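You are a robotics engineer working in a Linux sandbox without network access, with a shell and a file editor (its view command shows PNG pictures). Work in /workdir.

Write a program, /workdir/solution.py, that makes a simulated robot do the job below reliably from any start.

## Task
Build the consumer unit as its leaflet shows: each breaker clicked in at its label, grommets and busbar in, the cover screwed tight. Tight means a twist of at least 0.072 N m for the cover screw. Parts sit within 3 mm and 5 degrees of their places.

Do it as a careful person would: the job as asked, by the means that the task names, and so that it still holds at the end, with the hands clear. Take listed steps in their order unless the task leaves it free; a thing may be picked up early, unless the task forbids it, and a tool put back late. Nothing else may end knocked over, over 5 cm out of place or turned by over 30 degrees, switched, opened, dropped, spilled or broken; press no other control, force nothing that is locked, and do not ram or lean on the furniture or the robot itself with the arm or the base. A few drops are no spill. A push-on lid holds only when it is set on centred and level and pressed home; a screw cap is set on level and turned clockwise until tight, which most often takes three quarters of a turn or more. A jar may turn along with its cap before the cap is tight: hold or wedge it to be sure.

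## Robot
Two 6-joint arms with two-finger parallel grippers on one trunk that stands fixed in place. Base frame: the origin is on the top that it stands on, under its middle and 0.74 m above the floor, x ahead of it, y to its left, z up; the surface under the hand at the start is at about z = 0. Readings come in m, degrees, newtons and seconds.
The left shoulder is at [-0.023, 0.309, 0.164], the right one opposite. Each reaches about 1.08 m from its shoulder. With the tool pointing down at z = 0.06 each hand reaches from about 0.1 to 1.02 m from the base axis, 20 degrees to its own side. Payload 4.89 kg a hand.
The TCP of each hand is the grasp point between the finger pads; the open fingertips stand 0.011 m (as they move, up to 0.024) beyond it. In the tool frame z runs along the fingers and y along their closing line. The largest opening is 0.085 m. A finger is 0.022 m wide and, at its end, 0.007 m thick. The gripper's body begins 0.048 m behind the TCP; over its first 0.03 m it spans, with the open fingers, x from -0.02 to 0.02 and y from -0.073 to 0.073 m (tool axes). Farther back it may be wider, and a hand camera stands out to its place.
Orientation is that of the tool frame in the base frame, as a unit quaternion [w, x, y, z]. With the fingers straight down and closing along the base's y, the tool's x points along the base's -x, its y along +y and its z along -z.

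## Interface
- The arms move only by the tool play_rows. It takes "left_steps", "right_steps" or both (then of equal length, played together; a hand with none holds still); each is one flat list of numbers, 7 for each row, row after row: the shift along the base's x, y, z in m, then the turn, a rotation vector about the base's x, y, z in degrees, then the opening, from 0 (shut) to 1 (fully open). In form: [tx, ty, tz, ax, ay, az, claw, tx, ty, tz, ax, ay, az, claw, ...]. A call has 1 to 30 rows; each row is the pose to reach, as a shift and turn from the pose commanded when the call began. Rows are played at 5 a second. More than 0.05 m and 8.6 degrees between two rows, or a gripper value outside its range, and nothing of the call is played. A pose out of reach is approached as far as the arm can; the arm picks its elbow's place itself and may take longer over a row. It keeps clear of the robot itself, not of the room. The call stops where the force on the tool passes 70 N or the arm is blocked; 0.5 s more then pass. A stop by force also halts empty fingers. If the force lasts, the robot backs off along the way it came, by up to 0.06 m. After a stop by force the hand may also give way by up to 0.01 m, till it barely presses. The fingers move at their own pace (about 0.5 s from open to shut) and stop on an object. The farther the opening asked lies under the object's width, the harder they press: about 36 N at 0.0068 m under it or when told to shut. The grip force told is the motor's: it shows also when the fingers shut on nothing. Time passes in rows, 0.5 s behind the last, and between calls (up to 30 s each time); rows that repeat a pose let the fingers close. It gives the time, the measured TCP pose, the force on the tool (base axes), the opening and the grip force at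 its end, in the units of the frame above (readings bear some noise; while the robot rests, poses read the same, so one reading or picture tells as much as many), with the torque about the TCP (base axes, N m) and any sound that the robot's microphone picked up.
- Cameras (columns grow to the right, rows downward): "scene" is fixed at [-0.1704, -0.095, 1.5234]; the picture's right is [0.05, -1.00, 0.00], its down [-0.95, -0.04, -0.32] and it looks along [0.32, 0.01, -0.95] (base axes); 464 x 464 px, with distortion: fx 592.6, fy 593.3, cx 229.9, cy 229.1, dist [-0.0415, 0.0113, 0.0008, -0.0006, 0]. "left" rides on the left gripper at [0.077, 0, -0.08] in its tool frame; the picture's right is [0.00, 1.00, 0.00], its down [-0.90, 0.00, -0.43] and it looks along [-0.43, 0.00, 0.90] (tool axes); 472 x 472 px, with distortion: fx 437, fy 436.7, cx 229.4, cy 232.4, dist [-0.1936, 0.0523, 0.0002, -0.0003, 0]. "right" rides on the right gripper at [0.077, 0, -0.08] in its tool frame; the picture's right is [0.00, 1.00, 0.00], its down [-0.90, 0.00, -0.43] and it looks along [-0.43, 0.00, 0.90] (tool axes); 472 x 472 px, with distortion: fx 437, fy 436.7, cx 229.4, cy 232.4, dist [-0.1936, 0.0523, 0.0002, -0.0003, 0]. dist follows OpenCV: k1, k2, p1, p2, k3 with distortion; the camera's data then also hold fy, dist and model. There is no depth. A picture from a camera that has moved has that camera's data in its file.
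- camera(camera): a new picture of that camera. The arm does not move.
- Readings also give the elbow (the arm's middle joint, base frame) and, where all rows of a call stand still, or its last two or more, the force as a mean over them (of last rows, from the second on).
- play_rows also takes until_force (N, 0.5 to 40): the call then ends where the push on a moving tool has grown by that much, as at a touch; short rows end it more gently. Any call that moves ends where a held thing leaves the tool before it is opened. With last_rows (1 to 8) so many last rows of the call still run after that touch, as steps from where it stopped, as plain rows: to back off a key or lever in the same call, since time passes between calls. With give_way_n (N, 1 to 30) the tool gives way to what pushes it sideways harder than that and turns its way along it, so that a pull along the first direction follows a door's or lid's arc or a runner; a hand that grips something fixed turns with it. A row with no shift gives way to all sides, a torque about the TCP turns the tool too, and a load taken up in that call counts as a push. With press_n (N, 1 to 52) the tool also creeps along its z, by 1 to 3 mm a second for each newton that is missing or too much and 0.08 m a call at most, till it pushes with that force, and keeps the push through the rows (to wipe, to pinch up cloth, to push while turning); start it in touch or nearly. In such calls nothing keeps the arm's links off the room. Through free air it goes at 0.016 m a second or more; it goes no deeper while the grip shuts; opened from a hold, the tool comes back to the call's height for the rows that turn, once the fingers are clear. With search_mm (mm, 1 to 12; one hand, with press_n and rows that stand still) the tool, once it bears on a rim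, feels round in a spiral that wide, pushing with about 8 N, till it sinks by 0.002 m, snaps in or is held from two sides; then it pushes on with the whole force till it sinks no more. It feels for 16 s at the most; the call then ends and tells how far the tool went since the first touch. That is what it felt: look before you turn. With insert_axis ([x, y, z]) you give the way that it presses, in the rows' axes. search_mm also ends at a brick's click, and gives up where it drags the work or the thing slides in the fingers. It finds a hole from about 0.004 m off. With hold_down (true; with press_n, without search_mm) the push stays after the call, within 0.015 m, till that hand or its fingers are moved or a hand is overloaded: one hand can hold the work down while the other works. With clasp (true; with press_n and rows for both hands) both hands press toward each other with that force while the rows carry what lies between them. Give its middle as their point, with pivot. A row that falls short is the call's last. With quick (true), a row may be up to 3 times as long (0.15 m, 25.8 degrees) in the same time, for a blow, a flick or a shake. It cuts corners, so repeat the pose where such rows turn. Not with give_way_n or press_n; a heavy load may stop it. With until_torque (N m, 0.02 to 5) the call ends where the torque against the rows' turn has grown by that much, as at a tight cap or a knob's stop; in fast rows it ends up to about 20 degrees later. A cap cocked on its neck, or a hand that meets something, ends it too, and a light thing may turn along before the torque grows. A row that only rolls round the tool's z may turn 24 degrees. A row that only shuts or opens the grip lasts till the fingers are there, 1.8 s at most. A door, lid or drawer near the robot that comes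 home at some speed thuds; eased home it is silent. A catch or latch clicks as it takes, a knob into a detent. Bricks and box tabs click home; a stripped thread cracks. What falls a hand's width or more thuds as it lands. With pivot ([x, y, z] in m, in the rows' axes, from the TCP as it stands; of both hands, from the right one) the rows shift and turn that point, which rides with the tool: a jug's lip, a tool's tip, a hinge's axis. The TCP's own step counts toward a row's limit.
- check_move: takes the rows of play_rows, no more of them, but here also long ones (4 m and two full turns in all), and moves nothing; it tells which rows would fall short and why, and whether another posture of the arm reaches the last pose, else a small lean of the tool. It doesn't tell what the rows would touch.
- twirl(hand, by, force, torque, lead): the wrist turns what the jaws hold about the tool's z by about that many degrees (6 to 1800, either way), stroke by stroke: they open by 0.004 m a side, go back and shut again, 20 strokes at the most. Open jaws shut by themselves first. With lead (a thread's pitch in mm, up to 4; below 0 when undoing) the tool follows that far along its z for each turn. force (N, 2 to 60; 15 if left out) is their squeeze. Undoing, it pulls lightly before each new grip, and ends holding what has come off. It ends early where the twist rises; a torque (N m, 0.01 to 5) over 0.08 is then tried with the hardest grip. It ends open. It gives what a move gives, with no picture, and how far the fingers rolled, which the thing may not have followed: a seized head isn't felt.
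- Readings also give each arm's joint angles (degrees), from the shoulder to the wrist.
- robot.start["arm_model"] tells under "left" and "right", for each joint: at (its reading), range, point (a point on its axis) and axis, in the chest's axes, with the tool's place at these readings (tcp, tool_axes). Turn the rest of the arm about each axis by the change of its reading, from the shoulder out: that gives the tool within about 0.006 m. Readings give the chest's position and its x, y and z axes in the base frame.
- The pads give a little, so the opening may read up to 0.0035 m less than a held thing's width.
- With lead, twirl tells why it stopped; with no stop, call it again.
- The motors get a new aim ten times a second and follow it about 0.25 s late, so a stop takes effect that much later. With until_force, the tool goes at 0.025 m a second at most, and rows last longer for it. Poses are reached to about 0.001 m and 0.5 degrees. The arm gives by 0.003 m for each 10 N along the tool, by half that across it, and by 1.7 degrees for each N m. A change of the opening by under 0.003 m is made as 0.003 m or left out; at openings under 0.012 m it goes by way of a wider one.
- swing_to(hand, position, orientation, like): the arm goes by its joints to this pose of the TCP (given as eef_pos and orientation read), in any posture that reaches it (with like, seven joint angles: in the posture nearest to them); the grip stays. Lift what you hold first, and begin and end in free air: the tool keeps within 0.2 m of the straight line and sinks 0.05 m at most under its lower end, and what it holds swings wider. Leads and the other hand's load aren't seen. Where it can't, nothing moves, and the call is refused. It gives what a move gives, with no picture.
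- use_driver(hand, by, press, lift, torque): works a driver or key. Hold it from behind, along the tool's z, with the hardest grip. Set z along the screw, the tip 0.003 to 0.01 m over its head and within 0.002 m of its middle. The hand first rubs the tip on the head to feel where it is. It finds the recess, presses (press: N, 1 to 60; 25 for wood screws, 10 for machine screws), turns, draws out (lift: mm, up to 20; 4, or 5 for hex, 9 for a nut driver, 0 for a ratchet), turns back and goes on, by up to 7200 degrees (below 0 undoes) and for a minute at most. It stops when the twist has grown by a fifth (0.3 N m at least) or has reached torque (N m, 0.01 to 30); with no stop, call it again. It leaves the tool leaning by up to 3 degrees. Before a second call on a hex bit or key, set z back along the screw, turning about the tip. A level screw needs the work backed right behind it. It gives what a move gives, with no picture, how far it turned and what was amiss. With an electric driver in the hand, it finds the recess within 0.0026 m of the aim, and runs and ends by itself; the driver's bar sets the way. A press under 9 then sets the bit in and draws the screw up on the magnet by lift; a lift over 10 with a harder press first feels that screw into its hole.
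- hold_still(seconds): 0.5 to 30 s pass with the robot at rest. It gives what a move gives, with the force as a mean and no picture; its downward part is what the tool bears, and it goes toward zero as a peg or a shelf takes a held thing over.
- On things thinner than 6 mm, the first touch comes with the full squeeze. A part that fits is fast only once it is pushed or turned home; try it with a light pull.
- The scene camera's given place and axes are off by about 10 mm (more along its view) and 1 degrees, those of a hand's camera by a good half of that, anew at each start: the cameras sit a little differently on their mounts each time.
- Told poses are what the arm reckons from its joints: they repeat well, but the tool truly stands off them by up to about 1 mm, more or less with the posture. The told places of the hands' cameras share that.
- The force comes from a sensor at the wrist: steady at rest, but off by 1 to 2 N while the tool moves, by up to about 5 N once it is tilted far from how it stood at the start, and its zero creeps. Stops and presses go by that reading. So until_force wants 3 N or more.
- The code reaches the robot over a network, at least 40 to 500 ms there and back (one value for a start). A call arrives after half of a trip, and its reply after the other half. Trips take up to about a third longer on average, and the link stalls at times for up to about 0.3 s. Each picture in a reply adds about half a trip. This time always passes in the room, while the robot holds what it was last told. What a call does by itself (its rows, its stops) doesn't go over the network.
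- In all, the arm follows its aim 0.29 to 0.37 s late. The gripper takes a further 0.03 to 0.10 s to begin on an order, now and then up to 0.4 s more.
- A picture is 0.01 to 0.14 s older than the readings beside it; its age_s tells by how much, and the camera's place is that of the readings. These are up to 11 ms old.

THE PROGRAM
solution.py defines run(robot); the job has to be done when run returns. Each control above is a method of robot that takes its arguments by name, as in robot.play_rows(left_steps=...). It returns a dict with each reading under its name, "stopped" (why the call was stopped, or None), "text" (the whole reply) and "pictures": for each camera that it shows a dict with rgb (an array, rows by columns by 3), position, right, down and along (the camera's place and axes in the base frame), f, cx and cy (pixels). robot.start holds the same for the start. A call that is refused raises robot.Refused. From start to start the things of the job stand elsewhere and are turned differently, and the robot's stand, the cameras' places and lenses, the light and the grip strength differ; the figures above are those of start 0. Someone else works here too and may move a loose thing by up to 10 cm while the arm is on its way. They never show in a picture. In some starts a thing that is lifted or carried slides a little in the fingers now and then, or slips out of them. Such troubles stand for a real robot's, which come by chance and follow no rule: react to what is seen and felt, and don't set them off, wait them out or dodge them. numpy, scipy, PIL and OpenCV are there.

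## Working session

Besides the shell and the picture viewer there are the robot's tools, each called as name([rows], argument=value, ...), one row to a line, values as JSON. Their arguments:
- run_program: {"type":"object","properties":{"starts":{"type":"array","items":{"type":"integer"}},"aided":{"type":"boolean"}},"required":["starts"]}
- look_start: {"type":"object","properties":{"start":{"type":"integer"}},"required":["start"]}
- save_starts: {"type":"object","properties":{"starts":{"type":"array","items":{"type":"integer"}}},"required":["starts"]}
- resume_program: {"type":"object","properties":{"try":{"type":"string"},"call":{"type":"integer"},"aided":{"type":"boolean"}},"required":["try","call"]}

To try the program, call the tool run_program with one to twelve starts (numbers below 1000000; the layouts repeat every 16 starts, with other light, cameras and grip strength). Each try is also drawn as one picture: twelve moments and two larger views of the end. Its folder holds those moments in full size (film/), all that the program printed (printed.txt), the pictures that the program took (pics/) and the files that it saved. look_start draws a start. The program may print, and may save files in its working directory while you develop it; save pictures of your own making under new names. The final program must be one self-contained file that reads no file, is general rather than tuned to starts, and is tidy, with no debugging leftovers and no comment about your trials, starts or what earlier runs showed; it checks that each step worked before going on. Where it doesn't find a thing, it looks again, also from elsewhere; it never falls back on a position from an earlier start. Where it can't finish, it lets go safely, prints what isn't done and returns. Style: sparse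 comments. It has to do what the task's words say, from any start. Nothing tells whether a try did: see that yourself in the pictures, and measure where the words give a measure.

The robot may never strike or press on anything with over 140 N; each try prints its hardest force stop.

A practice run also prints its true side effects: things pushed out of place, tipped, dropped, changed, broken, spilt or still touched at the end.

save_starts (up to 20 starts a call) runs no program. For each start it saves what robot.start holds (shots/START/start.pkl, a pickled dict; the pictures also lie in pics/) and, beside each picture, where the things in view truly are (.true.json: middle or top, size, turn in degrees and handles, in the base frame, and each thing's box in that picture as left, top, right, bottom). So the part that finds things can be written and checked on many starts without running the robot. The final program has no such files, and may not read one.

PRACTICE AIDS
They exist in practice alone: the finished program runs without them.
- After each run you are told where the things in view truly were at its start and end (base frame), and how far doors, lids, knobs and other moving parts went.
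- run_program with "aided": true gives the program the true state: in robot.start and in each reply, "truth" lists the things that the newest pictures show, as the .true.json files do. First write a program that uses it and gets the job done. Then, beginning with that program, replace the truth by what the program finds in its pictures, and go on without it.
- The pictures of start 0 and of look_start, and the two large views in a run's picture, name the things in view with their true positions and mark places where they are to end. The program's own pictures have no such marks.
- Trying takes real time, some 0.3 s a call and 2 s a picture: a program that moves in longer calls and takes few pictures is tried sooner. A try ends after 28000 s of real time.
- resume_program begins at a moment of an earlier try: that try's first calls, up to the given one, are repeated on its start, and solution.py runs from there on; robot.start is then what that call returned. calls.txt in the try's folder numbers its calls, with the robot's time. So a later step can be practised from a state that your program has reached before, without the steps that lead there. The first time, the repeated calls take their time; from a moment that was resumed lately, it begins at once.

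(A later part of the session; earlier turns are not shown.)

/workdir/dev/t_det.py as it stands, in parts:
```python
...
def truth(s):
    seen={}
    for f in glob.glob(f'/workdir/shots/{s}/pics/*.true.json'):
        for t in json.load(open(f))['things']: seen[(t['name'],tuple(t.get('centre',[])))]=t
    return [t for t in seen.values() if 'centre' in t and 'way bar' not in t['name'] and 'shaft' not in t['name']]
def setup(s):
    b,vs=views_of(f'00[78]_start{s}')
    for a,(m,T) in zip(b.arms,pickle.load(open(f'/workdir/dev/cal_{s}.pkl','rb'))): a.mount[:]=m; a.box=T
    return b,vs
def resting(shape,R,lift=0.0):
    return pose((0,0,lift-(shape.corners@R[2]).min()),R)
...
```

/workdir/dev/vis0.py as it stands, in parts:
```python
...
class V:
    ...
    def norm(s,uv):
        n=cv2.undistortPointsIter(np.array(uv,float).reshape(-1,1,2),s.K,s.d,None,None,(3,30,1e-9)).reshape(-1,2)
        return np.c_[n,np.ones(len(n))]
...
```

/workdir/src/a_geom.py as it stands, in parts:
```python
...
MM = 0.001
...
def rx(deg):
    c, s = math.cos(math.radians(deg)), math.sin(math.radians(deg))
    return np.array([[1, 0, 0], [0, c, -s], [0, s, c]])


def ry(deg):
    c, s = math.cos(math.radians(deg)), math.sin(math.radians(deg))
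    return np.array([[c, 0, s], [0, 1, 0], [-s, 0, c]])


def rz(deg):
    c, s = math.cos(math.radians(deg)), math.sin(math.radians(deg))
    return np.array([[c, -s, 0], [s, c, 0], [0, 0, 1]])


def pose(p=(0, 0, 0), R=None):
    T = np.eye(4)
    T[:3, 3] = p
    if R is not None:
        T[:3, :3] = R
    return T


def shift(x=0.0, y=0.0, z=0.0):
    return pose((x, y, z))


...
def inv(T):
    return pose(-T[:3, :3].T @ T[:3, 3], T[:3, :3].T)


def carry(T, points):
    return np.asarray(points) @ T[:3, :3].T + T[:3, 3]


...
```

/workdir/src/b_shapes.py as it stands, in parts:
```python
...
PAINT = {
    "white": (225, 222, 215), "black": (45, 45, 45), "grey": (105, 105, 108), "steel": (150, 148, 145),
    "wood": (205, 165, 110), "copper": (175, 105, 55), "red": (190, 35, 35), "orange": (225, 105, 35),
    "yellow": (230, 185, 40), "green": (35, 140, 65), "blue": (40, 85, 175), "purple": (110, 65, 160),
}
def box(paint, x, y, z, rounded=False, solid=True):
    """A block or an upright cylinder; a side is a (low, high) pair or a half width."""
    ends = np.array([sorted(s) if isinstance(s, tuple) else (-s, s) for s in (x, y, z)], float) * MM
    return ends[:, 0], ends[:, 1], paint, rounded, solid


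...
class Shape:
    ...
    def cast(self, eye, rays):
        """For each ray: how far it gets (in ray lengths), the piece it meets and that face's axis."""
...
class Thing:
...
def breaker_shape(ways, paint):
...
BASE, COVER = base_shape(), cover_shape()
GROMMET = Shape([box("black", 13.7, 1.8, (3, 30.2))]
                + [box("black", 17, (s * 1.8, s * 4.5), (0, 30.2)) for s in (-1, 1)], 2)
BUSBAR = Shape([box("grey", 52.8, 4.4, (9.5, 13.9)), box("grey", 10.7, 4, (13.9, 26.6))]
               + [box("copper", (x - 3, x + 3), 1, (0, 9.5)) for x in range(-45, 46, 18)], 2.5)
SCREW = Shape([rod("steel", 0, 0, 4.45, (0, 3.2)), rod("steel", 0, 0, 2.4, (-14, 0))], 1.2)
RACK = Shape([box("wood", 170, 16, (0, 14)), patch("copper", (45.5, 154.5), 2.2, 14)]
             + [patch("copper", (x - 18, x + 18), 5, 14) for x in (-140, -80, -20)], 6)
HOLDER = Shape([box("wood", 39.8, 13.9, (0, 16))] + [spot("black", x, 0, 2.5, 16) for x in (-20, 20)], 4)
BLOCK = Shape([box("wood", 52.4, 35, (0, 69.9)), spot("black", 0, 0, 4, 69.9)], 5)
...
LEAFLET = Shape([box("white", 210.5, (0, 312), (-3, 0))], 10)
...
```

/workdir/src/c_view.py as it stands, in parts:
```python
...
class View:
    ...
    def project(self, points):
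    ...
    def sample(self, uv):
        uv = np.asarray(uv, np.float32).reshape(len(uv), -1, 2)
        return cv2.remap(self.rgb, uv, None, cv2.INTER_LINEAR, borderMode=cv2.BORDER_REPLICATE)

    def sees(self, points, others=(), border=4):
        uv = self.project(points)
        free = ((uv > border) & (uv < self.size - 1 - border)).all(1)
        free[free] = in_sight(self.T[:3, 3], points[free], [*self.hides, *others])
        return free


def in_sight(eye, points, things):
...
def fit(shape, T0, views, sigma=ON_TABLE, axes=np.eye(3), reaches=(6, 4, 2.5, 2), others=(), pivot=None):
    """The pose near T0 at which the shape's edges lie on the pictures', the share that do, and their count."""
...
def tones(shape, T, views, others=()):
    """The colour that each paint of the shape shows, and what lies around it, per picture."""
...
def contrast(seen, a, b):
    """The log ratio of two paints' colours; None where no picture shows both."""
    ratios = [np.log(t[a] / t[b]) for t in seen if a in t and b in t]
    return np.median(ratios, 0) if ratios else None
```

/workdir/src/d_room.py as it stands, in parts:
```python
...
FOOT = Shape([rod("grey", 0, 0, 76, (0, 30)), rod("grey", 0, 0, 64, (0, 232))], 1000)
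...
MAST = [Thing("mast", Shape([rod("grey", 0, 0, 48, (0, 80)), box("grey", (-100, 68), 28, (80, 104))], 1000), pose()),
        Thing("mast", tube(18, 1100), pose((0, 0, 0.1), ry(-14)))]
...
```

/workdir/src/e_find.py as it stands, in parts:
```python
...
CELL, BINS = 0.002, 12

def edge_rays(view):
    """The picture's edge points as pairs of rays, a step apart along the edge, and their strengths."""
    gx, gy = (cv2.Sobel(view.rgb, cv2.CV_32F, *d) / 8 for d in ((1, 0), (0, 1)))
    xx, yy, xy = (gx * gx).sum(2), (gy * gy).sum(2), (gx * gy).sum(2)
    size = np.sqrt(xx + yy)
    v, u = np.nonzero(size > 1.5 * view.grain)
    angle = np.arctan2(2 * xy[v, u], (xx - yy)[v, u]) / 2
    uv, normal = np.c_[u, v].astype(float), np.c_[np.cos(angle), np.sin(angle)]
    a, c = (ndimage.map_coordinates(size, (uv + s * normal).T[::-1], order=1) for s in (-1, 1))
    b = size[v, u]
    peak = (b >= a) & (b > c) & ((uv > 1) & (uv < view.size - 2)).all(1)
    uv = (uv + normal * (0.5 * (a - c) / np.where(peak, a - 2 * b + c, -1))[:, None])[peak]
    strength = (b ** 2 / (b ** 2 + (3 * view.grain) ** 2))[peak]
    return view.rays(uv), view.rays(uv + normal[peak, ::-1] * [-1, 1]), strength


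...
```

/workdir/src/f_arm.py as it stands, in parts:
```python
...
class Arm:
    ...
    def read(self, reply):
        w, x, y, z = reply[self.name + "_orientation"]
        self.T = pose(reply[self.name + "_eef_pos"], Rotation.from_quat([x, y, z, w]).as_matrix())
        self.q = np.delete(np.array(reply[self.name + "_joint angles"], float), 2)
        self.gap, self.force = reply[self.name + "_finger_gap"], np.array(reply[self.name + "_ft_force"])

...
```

View /workdir/v/a.png

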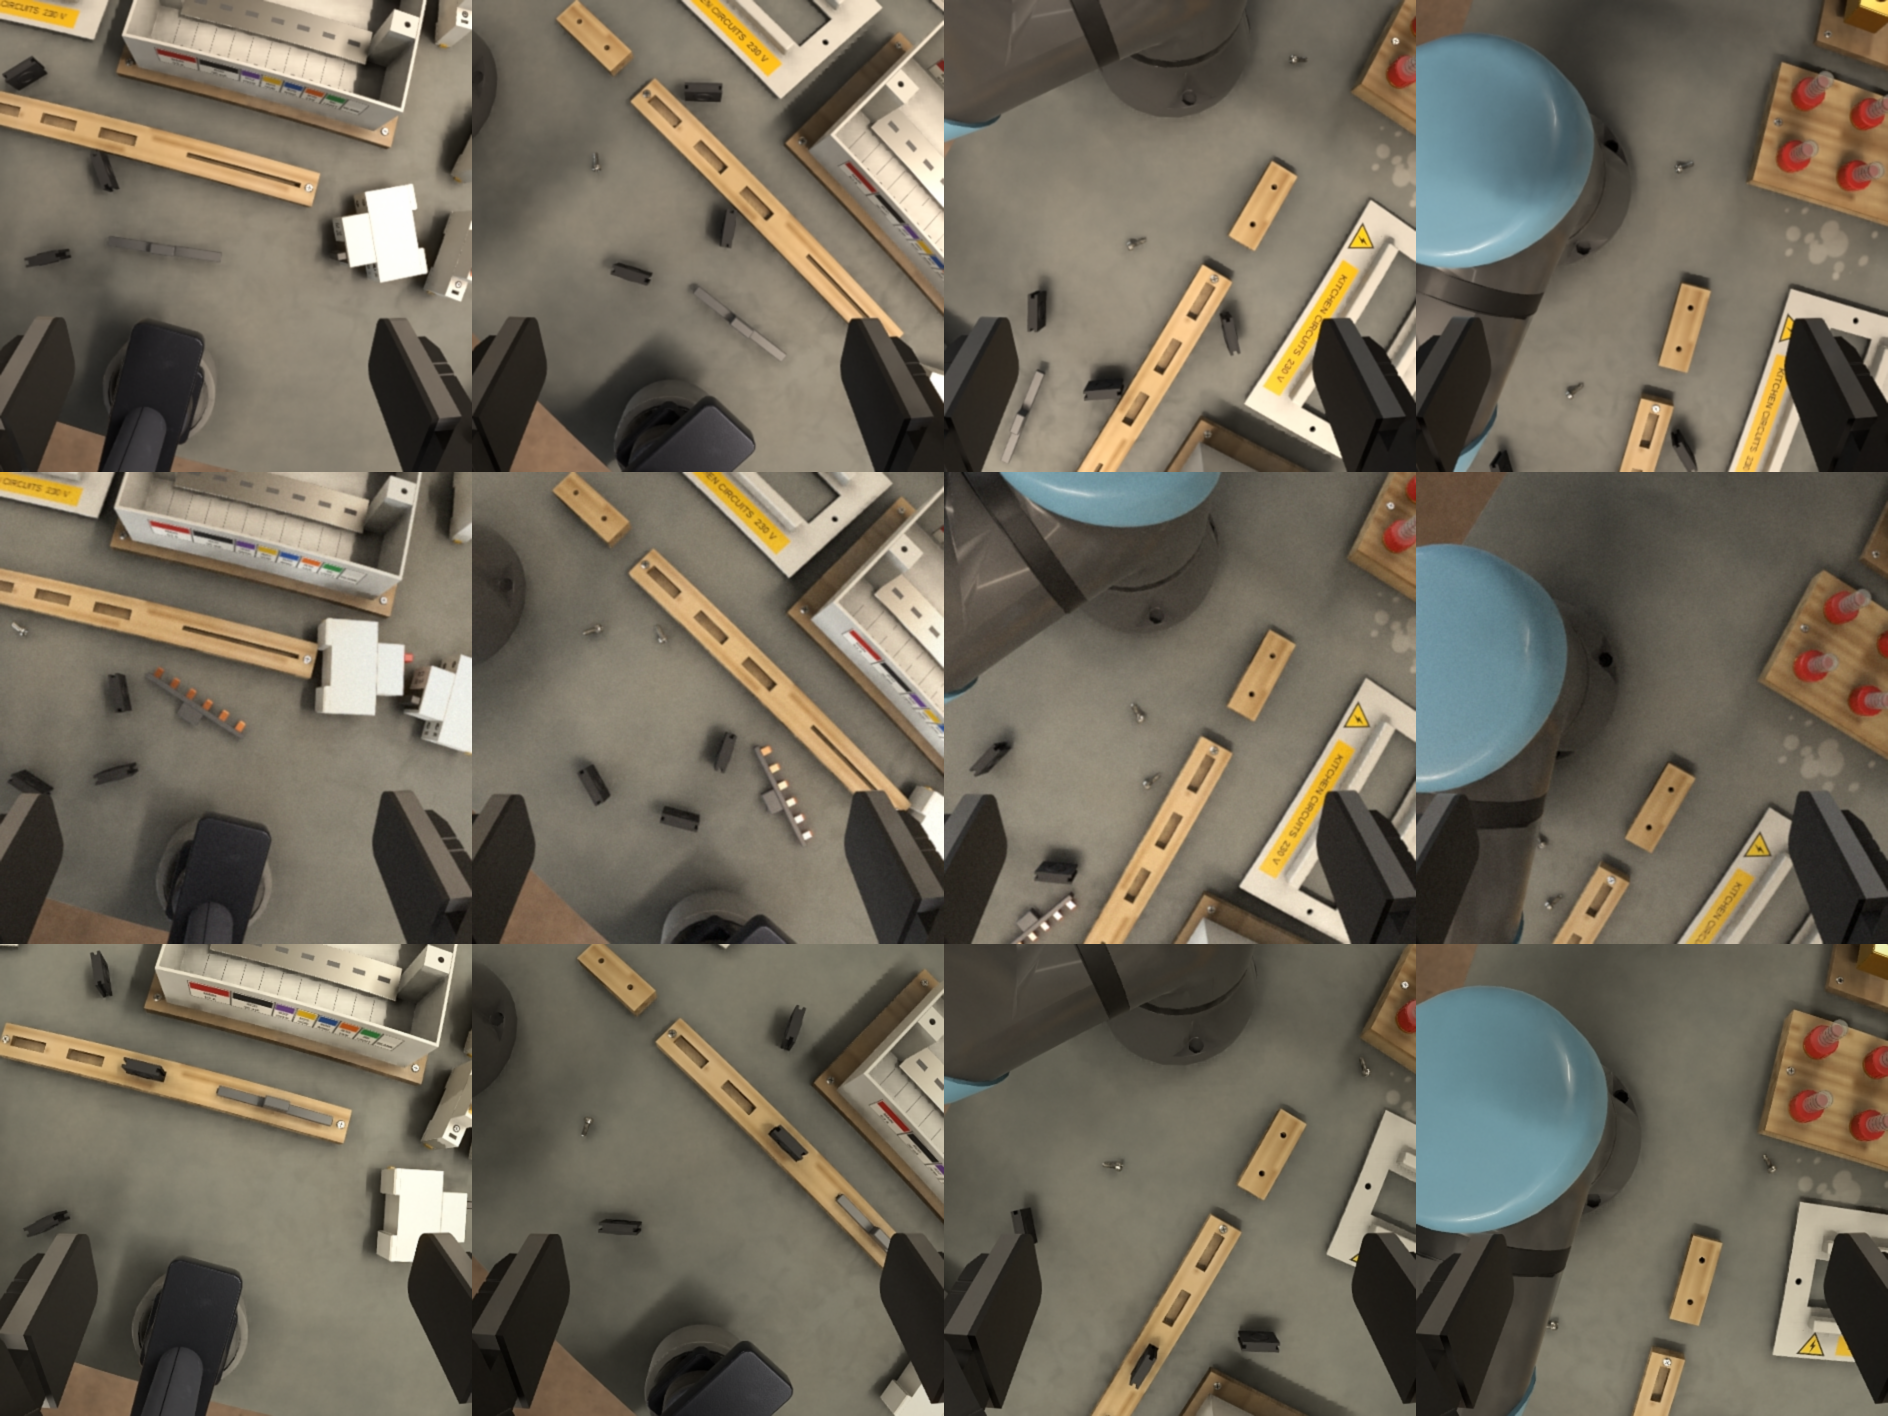

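```bash
cd /workdir; python3 - <<'E'
s=open('src/e_find.py').read()
i=s.index("def edge_rays"); j=s.index("ROUGH =")
s=s[:i]+'''def unveiled(view):
    """Which pixels don't show the robot."""
    coarse = view.size // 6 + 1
    rays, eye = view.rays(np.indices(coarse).reshape(2, -1).T * 6.0), view.T[:3, 3]
    free = in_sight(eye, eye + rays * (eye[2] / np.maximum(-rays[:, 2:], 0.1)), view.hides).reshape(coarse)
    free = cv2.erode(free.astype(np.uint8), np.ones((3, 3), np.uint8))
    u, v = ((np.arange(n) + 3) // 6 for n in view.size)
    return free[np.ix_(u.clip(0, coarse[0] - 1), v.clip(0, coarse[1] - 1))].T > 0


def edge_rays(view, free):
    """The picture's edge points as pairs of rays, a step apart along the edge, and their strengths."""
    gx, gy = (cv2.Sobel(view.rgb, cv2.CV_32F, *d) / 8 for d in ((1, 0), (0, 1)))
    xx, yy, xy = (gx * gx).sum(2), (gy * gy).sum(2), (gx * gy).sum(2)
    size = np.sqrt(xx + yy)
    v, u = np.nonzero((size > 1.5 * view.grain) & free)
    angle = np.arctan2(2 * xy[v, u], (xx - yy)[v, u]) / 2
    uv, normal = np.c_[u, v].astype(float), np.c_[np.cos(angle), np.sin(angle)]
    a, c = (ndimage.map_coordinates(size, (uv + s * normal).T[::-1], order=1) for s in (-1, 1))
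    b = size[v, u]
    peak = (b >= a) & (b > c) & ((uv > 1) & (uv < view.size - 2)).all(1)
    uv = (uv + normal * (0.5 * (a - c) / np.where(peak, a - 2 * b + c, -1))[:, None])[peak]
    strength = (b ** 2 / (b ** 2 + (3 * view.grain) ** 2))[peak]
    return view.rays(uv), view.rays(uv + normal[peak, ::-1] * [-1, 1]), strength


class Survey:
    """Edges of many pictures, laid on level planes: at their own height they agree."""

    def __init__(self, views, low, high):
        self.views, self.low = views, np.array(low, float)
        self.size = np.ceil((np.array(high) - low) / CELL).astype(int)
        self.free = [unveiled(v) for v in views]
        self.rays, self.levels = [edge_rays(v, free) for v, free in zip(views, self.free)], {}

    def grid(self, every, z):
        coarse = self.size // every + 1
        return np.c_[self.low + np.indices(coarse).reshape(2, -1).T * every * CELL, np.full(coarse.prod(), z)], coarse

    def spread_out(self, values, coarse, every):
        warp = np.array([[every, 0, 0], [0, every, 0]], float)
        return cv2.warpAffine(values.reshape(coarse).astype(np.float32), warp, tuple(map(int, self.size[::-1])),
                              borderMode=cv2.BORDER_REPLICATE)

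    def cover(self, z):
        """How many pictures show each cell of this level."""
        (grid, coarse), count = self.grid(6, z), 0
        for view, free in zip(self.views, self.free):
            uv = view.project(grid)
            u, v = np.clip(uv, 0, view.size - 1).astype(int).T
            count = count + (free[v, u] & ((uv > 1) & (uv < view.size - 2)).all(1))
        return self.spread_out(count, coarse, 6)

    def level(self, z):
        z = round(z / 0.003) * 0.003
        if z not in self.levels:
            total = np.zeros((*self.size, BINS), np.float32)
            for view, (a, b, strength) in zip(self.views, self.rays):
                eye = view.T[:3, 3]
                p, q = (eye[:2] + r[:, :2] * ((z - eye[2]) / np.minimum(r[:, 2], -1e-3))[:, None] for r in (a, b))
                cell = np.round((p - self.low) / CELL).astype(int)
                keep = ((cell >= 0) & (cell < self.size)).all(1) & (a[:, 2] < -0.4)
                if not keep.any():
                    continue
                bins = np.arctan2(*(q - p)[keep].T[::-1]) / np.pi * BINS
                first = cell[keep].min(0)
                i, j = (cell[keep] - first).T
                marks = np.zeros((i.max() + 1, j.max() + 1, BINS), np.float32)
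                for k in (np.floor(bins), np.ceil(bins)):
                    np.maximum.at(marks, (i, j, k.astype(int) % BINS), strength[keep])
                marks = cv2.addWeighted(marks, 1 / 3, cv2.dilate(marks, np.ones((3, 3), np.uint8)), 2 / 3, 0)
                total[first[0]:first[0] + len(marks), first[1]:first[1] + marks.shape[1]] += marks
            total = np.ascontiguousarray(total.transpose(2, 0, 1)) / (np.maximum(self.cover(z), 1) + 0.3)
            self.levels[z] = (100 * np.clip(total - cv2.blur(total.mean(0), (9, 9)), 0, 1)).astype(np.uint8)
        return self.levels[z]

    def sweep(self, shape, rest, most, span=180, taken=()):
        """The likeliest poses of a shape that rests like this, with their shares of matching edges."""
        centre = carry(rest, shape.centre) * [1, 1, 0]
        points, tangents = shape.outline(carry(inv(rest), centre + Z))
        P, along = carry(rest, points) - centre, tangents @ rest[:3, :3].T
        eyes = [carry(inv(rest), centre + rz(a) @ [0.3, 0, 1]) for a in range(45, 360, 90)]
        open_sky = sum(shape.cast(eye, points - eye)[0] > 1 - 0.8 * MM for eye in eyes)
        keep = np.flatnonzero((np.abs(along[:, 2]) < 0.9) & (open_sky >= 3) & (P[:, 2] < 0.085))
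        keep = keep[np.unique(np.linspace(0, len(keep) - 1, 70).astype(int))]
        P, along = P[keep], along[keep]
        radius = np.hypot(P[:, 0], P[:, 1]).max()
        pad, (n, m) = int(radius / CELL) + 2, self.size
        maps = {z: np.pad(self.level(z), ((0, 0), (pad, pad), (pad, pad))) for z in set(P[:, 2].round(3))}
        best, yaws = np.zeros((n, m), np.uint16), np.zeros((n, m), np.float32)
        for yaw in np.linspace(-span, span, math.ceil(2 * span / min(10, math.degrees(0.004 / radius))) + 1):
            cells = np.round((P @ rz(yaw).T)[:, :2] / CELL).astype(int) + pad
            bins = np.round((np.arctan2(along[:, 1], along[:, 0]) + math.radians(yaw)) / np.pi * BINS).astype(int)
            total = np.zeros((n, m), np.uint16)
            for z, k, (i, j) in zip(P[:, 2].round(3), bins % BINS, cells):
                total += maps[z][k, i:i + n, j:j + m]
            yaws[total > best] = yaw
            best = np.maximum(best, total)
        for thing in taken:
            self.fill(best, carry(thing.T, thing.shape.corners), 0)
        found = []
        for _ in range(most):
            i, j = np.unravel_index(best.argmax(), best.shape)
            place = pose([*(self.low + CELL * np.array([i, j])), 0], rz(yaws[i, j]))
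            found.append((best[i, j] / 100 / len(P), place @ pose(-centre) @ rest))
            cv2.circle(best, (int(j), int(i)), 5, 0, -1)
        return found

    def fill(self, chart, points, value):
        cells = np.round((points[:, :2] - self.low) / CELL).astype(np.int32)[:, ::-1]
        cv2.fillConvexPoly(chart, cv2.convexHull(np.ascontiguousarray(cells)), value)

    def foreign(self, things):
        """Blocks around the coloured patches of the table that no known thing accounts for."""
        grid, coarse = self.grid(3, 0.01)
        seen, coloured = np.zeros((2, len(grid)))
        for view in self.views:
            free = view.sees(grid, things)
            if free.sum() > 100:
                colours = np.log(view.sample(view.project(grid[free]))[:, 0] + 8)
                hues = colours[:, [0, 2]] - colours[:, [1]]
                seen[free] += 1
                coloured[free] += np.linalg.norm(hues - np.median(hues, 0), axis=1) > 0.2
        mask = (self.spread_out(coloured > 0.7 * seen, coarse, 3) > 0.5).astype(np.uint8)
        mask = cv2.morphologyEx(mask, cv2.MORPH_OPEN, np.ones((7, 7), np.uint8))
        blocks = []
        for outline in cv2.findContours(mask, cv2.RETR_EXTERNAL, cv2.CHAIN_APPROX_SIMPLE)[0]:
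            middle, size, yaw = cv2.minAreaRect(np.ascontiguousarray(outline[..., ::-1]))
            a, b = np.array(size) * CELL / 2 / MM
            if min(a, b) > 16:
                shape = Shape([box("wood", a + 3, b + 3, (0, 25)), box("wood", a - 15, b - 15, (0, 85))], 1000)
                blocks.append(Thing("foreign", shape, pose([*(self.low + CELL * np.array(middle)), 0], rz(yaw))))
        return blocks


'''+s[j:]
open('src/e_find.py','w').write(s)
E
cat > dev/t_det2.py <<'E'
from t_det import *
for s in map(int,sys.argv[1:]):
    b,vs=setup(s); t=time.time(); y0=b.arms[0].box[1,3]
    S=Survey(vs,(-0.06,y0-0.58),(0.7,y0+0.62)); tr=truth(s)
    B1,B2=breaker_shape(1,None),breaker_shape(2,None); I=np.eye(3)
    known=[Thing('box',BASE,b.arms[0].box)]; robot=[MAST[0]]+[Thing('foot',FOOT,pose(a.chain.base)) for a in b.arms]
    for name,sh,rest,n,m_ in [('leaf',LEAFLET,pose((0,0,.005),rx(55)),4,1),('cover',COVER,shift(z=.006),2,1),('rack',RACK,pose(),2,1),('holder',HOLDER,pose(),2,1),('block',BLOCK,pose(),2,1),
        ('B1',B1,pose(),8,6),('B2',B2,pose(),2,2),('B2ly',B2,resting(B2,ry(90)),3,2),('for',0,0,0,0),('grom',GROMMET,pose(),6,3),('bus',BUSBAR,pose(),3,1),('busly',BUSBAR,resting(BUSBAR,rx(90)),2,1),('screw',SCREW,pose((0,0,.0044),ry(80)),6,2)]:
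        if name=='for':
            F=S.foreign(known); robot+=F; print(s,'foreign',[(np.round(f.T[:2,3],2).tolist(),np.round(f.shape.half[0,:2],2).tolist()) for f in F]); continue
        t=time.time(); f=S.sweep(sh,rest,n,taken=known+robot); t1=time.time()-t; o=[]; R=[]
        for sc,T in f:
            T,s2,c=fit(sh,T,vs,reaches=(5,3,2,2),others=known); m=carry(T,sh.centre); k=min(tr,key=lambda q:np.linalg.norm(q['centre']-m)); d=np.linalg.norm(k['centre']-m)
            to=tones(sh,T,vs,known); p=list(PAINT)[sh.paint[0]]; c=contrast(to,p,'around'); R.append((s2,T))
            o.append(f"{sc:.2f}/{s2:.2f}/{c.mean() if c is not None else 9:.1f} "+(f"{k['name'][:6]}{d*1000:.0f}" if d<0.012 else f"({m[0]:.2f},{m[1]:.2f})"))
        for s2,T in sorted(R,key=lambda r:-r[0])[:m_]:
            if s2>0.53: known.append(Thing(name,sh,T))
        print(s,name,'%.1f %.1f'%(t1,time.time()-t-t1),' | '.join(o),flush=True)
E
cd dev; export OMP_NUM_THREADS=1 OPENBLAS_NUM_THREADS=1; python3 t_det2.py 0 2 > /tmp/a & python3 t_det2.py 8 13 > /tmp/b; wait; cat /tmp/a /tmp/b
```

```text
0 leaf 3.7 1.9 0.52/0.65/0.2 consum6 | 0.48/0.58/0.2 (0.59,0.11) | 0.44/0.59/0.2 consum11 | 0.42/0.45/0.2 consum9
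0 cover 0.7 1.5 0.63/0.68/0.6 consum3 | 0.51/0.53/0.4 (0.38,0.29)
0 rack 0.7 1.5 0.64/0.59/0.4 (0.21,0.08) | 0.54/0.52/0.3 (0.21,0.09)
0 holder 0.1 0.4 0.58/0.70/0.3 (0.21,0.33) | 0.34/0.43/0.3 (0.21,0.34)
0 block 0.5 0.4 0.47/0.65/-0.3 (0.49,-0.27) | 0.31/0.39/0.1 (0.38,0.52)
0 B1 0.6 2.5 0.55/0.73/0.0 blanki1 | 0.49/0.61/0.3 hob br6 | 0.47/0.73/0.0 fan br6 | 0.47/0.69/0.2 lighti6 | 0.47/0.69/0.0 socket6 | 0.45/0.74/0.3 oven b6 | 0.35/0.29/-0.1 (0.50,0.08) | 0.34/0.33/-0.0 (0.23,0.54)
0 B2 0.1 0.5 0.28/0.43/-0.2 blanki9 | 0.28/0.52/0.0 blanki9
0 B2ly 0.4 1.8 0.59/0.53/0.7 earth 6 | 0.51/0.69/-0.3 main s4 | 0.36/0.40/0.5 (0.20,-0.18)
0 foreign [([0.64, -0.53], [0.06, 0.06]), ([0.32, 0.54], [0.07, 0.09])]
0 grom 0.3 2.2 0.52/0.36/-0.0 (0.51,-0.06) | 0.52/0.72/-1.2 cable 2 | 0.51/0.37/-0.1 (0.51,-0.07) | 0.50/0.35/-0.0 (0.51,-0.04) | 0.50/0.39/0.0 (0.67,-0.29) | 0.49/0.36/-0.0 (0.50,-0.03)
0 bus 0.2 1.8 0.50/0.45/0.2 (0.51,-0.06) | 0.49/0.49/0.3 (0.50,0.05) | 0.49/0.44/0.2 (0.51,-0.05)
0 busly 0.2 0.8 0.36/0.49/-0.1 (0.35,0.39) | 0.36/0.34/-0.1 (0.51,-0.06)
0 screw 0.3 1.0 0.59/0.26/-0.0 (0.35,0.39) | 0.52/0.17/-0.1 (0.19,0.18) | 0.52/0.24/-0.1 (0.30,0.19) | 0.51/0.32/-0.2 (0.09,0.15) | 0.51/0.31/-0.1 (0.11,0.06) | 0.50/0.17/-0.1 (0.30,0.36)
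2 leaf 4.3 2.5 0.43/0.47/0.0 (0.14,0.16) | 0.43/0.76/0.3 consum7 | 0.42/0.52/-0.0 (0.14,0.09) | 0.41/0.47/0.0 (0.14,0.04)
2 cover 0.7 1.4 0.66/0.76/0.6 consum2 | 0.53/0.62/0.6 consum6
2 rack 0.7 1.5 0.64/0.69/0.3 (0.21,0.08) | 0.57/0.63/0.3 (0.21,0.09)
2 holder 0.1 0.4 0.58/0.79/0.3 (0.21,0.33) | 0.35/0.49/0.2 (0.21,0.34)
2 block 0.4 0.6 0.50/0.74/-0.4 (0.51,-0.29) | 0.35/0.40/-0.4 (0.50,-0.28)
2 B1 0.7 2.5 0.58/0.76/0.4 blanki1 | 0.53/0.70/0.2 oven b5 | 0.51/0.76/0.3 fan br5 | 0.50/0.72/0.1 socket5 | 0.50/0.70/0.3 lighti5 | 0.49/0.72/0.2 hob br6 | 0.32/0.39/-0.1 (0.24,0.55) | 0.32/0.32/-0.0 (0.48,0.03)
2 B2 0.2 0.5 0.33/0.53/0.0 blanki9 | 0.29/0.48/0.1 blanki9
2 B2ly 0.6 0.9 0.66/0.68/0.7 earth 5 | 0.58/0.70/0.8 main s5 | 0.38/0.46/0.5 (0.05,-0.18)
2 foreign [([0.64, -0.53], [0.06, 0.06]), ([0.33, 0.54], [0.07, 0.09])]
2 grom 0.3 1.7 0.52/0.42/-0.0 (0.67,-0.33) | 0.49/0.42/-0.0 (0.67,-0.33) | 0.48/0.76/-0.9 cable 1 | 0.46/0.36/-0.0 (0.48,-0.10) | 0.46/0.39/-0.0 (0.48,-0.11) | 0.46/0.36/-0.0 (0.48,-0.09)
2 bus 0.1 1.8 0.47/0.60/-0.2 comb b2 | 0.45/0.52/0.0 (0.48,-0.01) | 0.44/0.29/-0.1 (0.19,-0.02)
2 busly 0.2 1.2 0.36/0.32/-0.1 (0.19,0.17) | 0.36/0.41/-0.1 (0.23,-0.02)
2 screw 0.4 0.6 0.53/0.30/-0.1 (0.23,0.57) | 0.53/0.35/-0.1 (0.29,0.36) | 0.52/0.32/-0.0 (0.32,0.41) | 0.51/0.23/-0.1 (0.19,0.31) | 0.51/0.12/-0.0 (0.19,0.17) | 0.51/0.30/0.0 (0.36,0.40)
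8 leaf 4.0 2.0 0.48/0.70/0.3 (0.60,0.16) | 0.46/0.71/0.3 (0.59,0.15) | 0.42/0.39/0.0 (0.42,0.17) | 0.42/0.62/0.3 (0.60,0.14)
8 cover 0.7 1.6 0.59/0.69/0.6 consum2 | 0.47/0.53/0.5 (0.37,0.29)
8 rack 0.8 1.5 0.66/0.72/0.4 (0.21,0.13) | 0.53/0.64/0.4 (0.21,0.14)
8 holder 0.1 0.4 0.53/0.70/0.3 (0.21,0.38) | 0.33/0.44/0.2 (0.21,0.39)
8 block 0.5 0.6 0.43/0.63/-0.0 (0.52,-0.22) | 0.31/0.39/-0.1 (0.50,-0.22)
8 B1 0.7 2.7 0.55/0.66/0.3 blanki1 | 0.49/0.66/0.2 lighti5 | 0.49/0.66/0.1 socket5 | 0.45/0.59/0.1 fan br5 | 0.45/0.67/0.5 hob br6 | 0.41/0.60/0.2 oven b5 | 0.33/0.29/-0.0 (0.50,0.15) | 0.32/0.29/-0.0 (0.50,0.16)
8 B2 0.1 0.5 0.33/0.40/0.1 blanki9 | 0.28/0.41/-0.1 (0.18,-0.29)
8 B2ly 0.6 1.8 0.61/0.63/0.8 main s5 | 0.53/0.61/0.7 earth 5 | 0.37/0.46/0.7 (0.21,-0.06)
8 foreign [([0.64, -0.49], [0.06, 0.06]), ([0.33, 0.59], [0.07, 0.09])]
8 grom 0.4 2.5 0.53/0.33/-0.0 (0.49,0.02) | 0.50/0.34/-0.0 (0.49,0.01) | 0.50/0.35/-0.0 (0.49,0.03) | 0.48/0.80/-0.6 cable 1 | 0.47/0.38/0.3 (0.52,0.27) | 0.47/0.35/-0.0 (0.49,0.04)
8 bus 0.2 1.9 0.47/0.43/0.3 (0.49,0.02) | 0.45/0.38/0.2 (0.49,0.03) | 0.44/0.47/0.3 (0.49,0.01)
8 busly 0.2 1.3 0.34/0.56/-0.2 comb b1 | 0.34/0.39/-0.2 (0.23,0.18)
8 screw 0.4 0.7 0.51/0.30/-0.0 (0.32,0.43) | 0.50/0.34/-0.1 (0.30,0.40) | 0.50/0.39/-0.2 (0.27,-0.36) | 0.49/0.22/0.0 (0.35,0.43) | 0.48/0.29/-0.1 (0.05,0.19) | 0.48/0.35/-0.4 (0.31,-0.34)
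13 leaf 4.1 1.9 0.49/0.73/0.3 consum7 | 0.47/0.71/0.3 consum11 | 0.46/0.69/0.3 consum10 | 0.45/0.46/0.0 (0.14,0.16)
13 cover 0.6 0.8 0.53/0.74/0.5 consum1 | 0.44/0.55/0.2 (0.39,0.36)
13 rack 0.7 1.5 0.62/0.67/0.3 (0.21,0.08) | 0.53/0.62/0.2 (0.21,0.09)
13 holder 0.1 0.3 0.59/0.68/0.3 (0.21,0.32) | 0.35/0.49/0.2 (0.21,0.34)
13 block 0.4 0.4 0.45/0.69/-0.1 (0.49,-0.27) | 0.35/0.42/0.0 (0.38,0.52)
13 B1 0.7 2.6 0.56/0.70/0.3 blanki1 | 0.53/0.68/-0.1 socket5 | 0.51/0.65/0.2 oven b5 | 0.50/0.74/0.5 hob br5 | 0.47/0.69/0.3 lighti5 | 0.46/0.63/0.2 fan br5 | 0.35/0.40/-0.1 (0.13,-0.28) | 0.35/0.35/0.1 blanki11
13 B2 0.2 0.4 0.33/0.33/-0.1 blanki9 | 0.29/0.31/-0.1 (0.24,0.54)
13 B2ly 0.5 1.1 0.65/0.66/0.5 main s4 | 0.58/0.71/0.3 earth 3 | 0.40/0.45/0.1 (0.15,-0.16)
13 foreign [([0.64, -0.53], [0.07, 0.06]), ([0.33, 0.54], [0.07, 0.09])]
13 grom 0.3 2.0 0.52/0.46/0.0 (0.23,0.55) | 0.52/0.38/-0.0 (0.51,-0.13) | 0.52/0.38/-0.0 (0.51,-0.12) | 0.51/0.41/-0.0 (0.51,-0.11) | 0.51/0.39/-0.0 (0.67,-0.31) | 0.50/0.69/-0.8 cable 2
13 bus 0.1 2.0 0.54/0.51/0.3 (0.52,-0.00) | 0.53/0.49/0.3 (0.52,0.01) | 0.51/0.52/0.3 (0.52,-0.01)
13 busly 0.2 1.3 0.39/0.38/-0.2 (0.51,-0.02) | 0.38/0.39/-0.2 (0.51,0.01)
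13 screw 0.3 0.8 0.57/0.40/0.1 (0.32,0.43) | 0.57/0.30/-0.1 (0.29,0.36) | 0.54/0.21/-0.0 (0.11,0.34) | 0.54/0.22/-0.1 (0.19,0.18) | 0.53/0.30/-0.3 (0.05,0.15) | 0.52/0.28/-0.1 (0.30,0.30)
```

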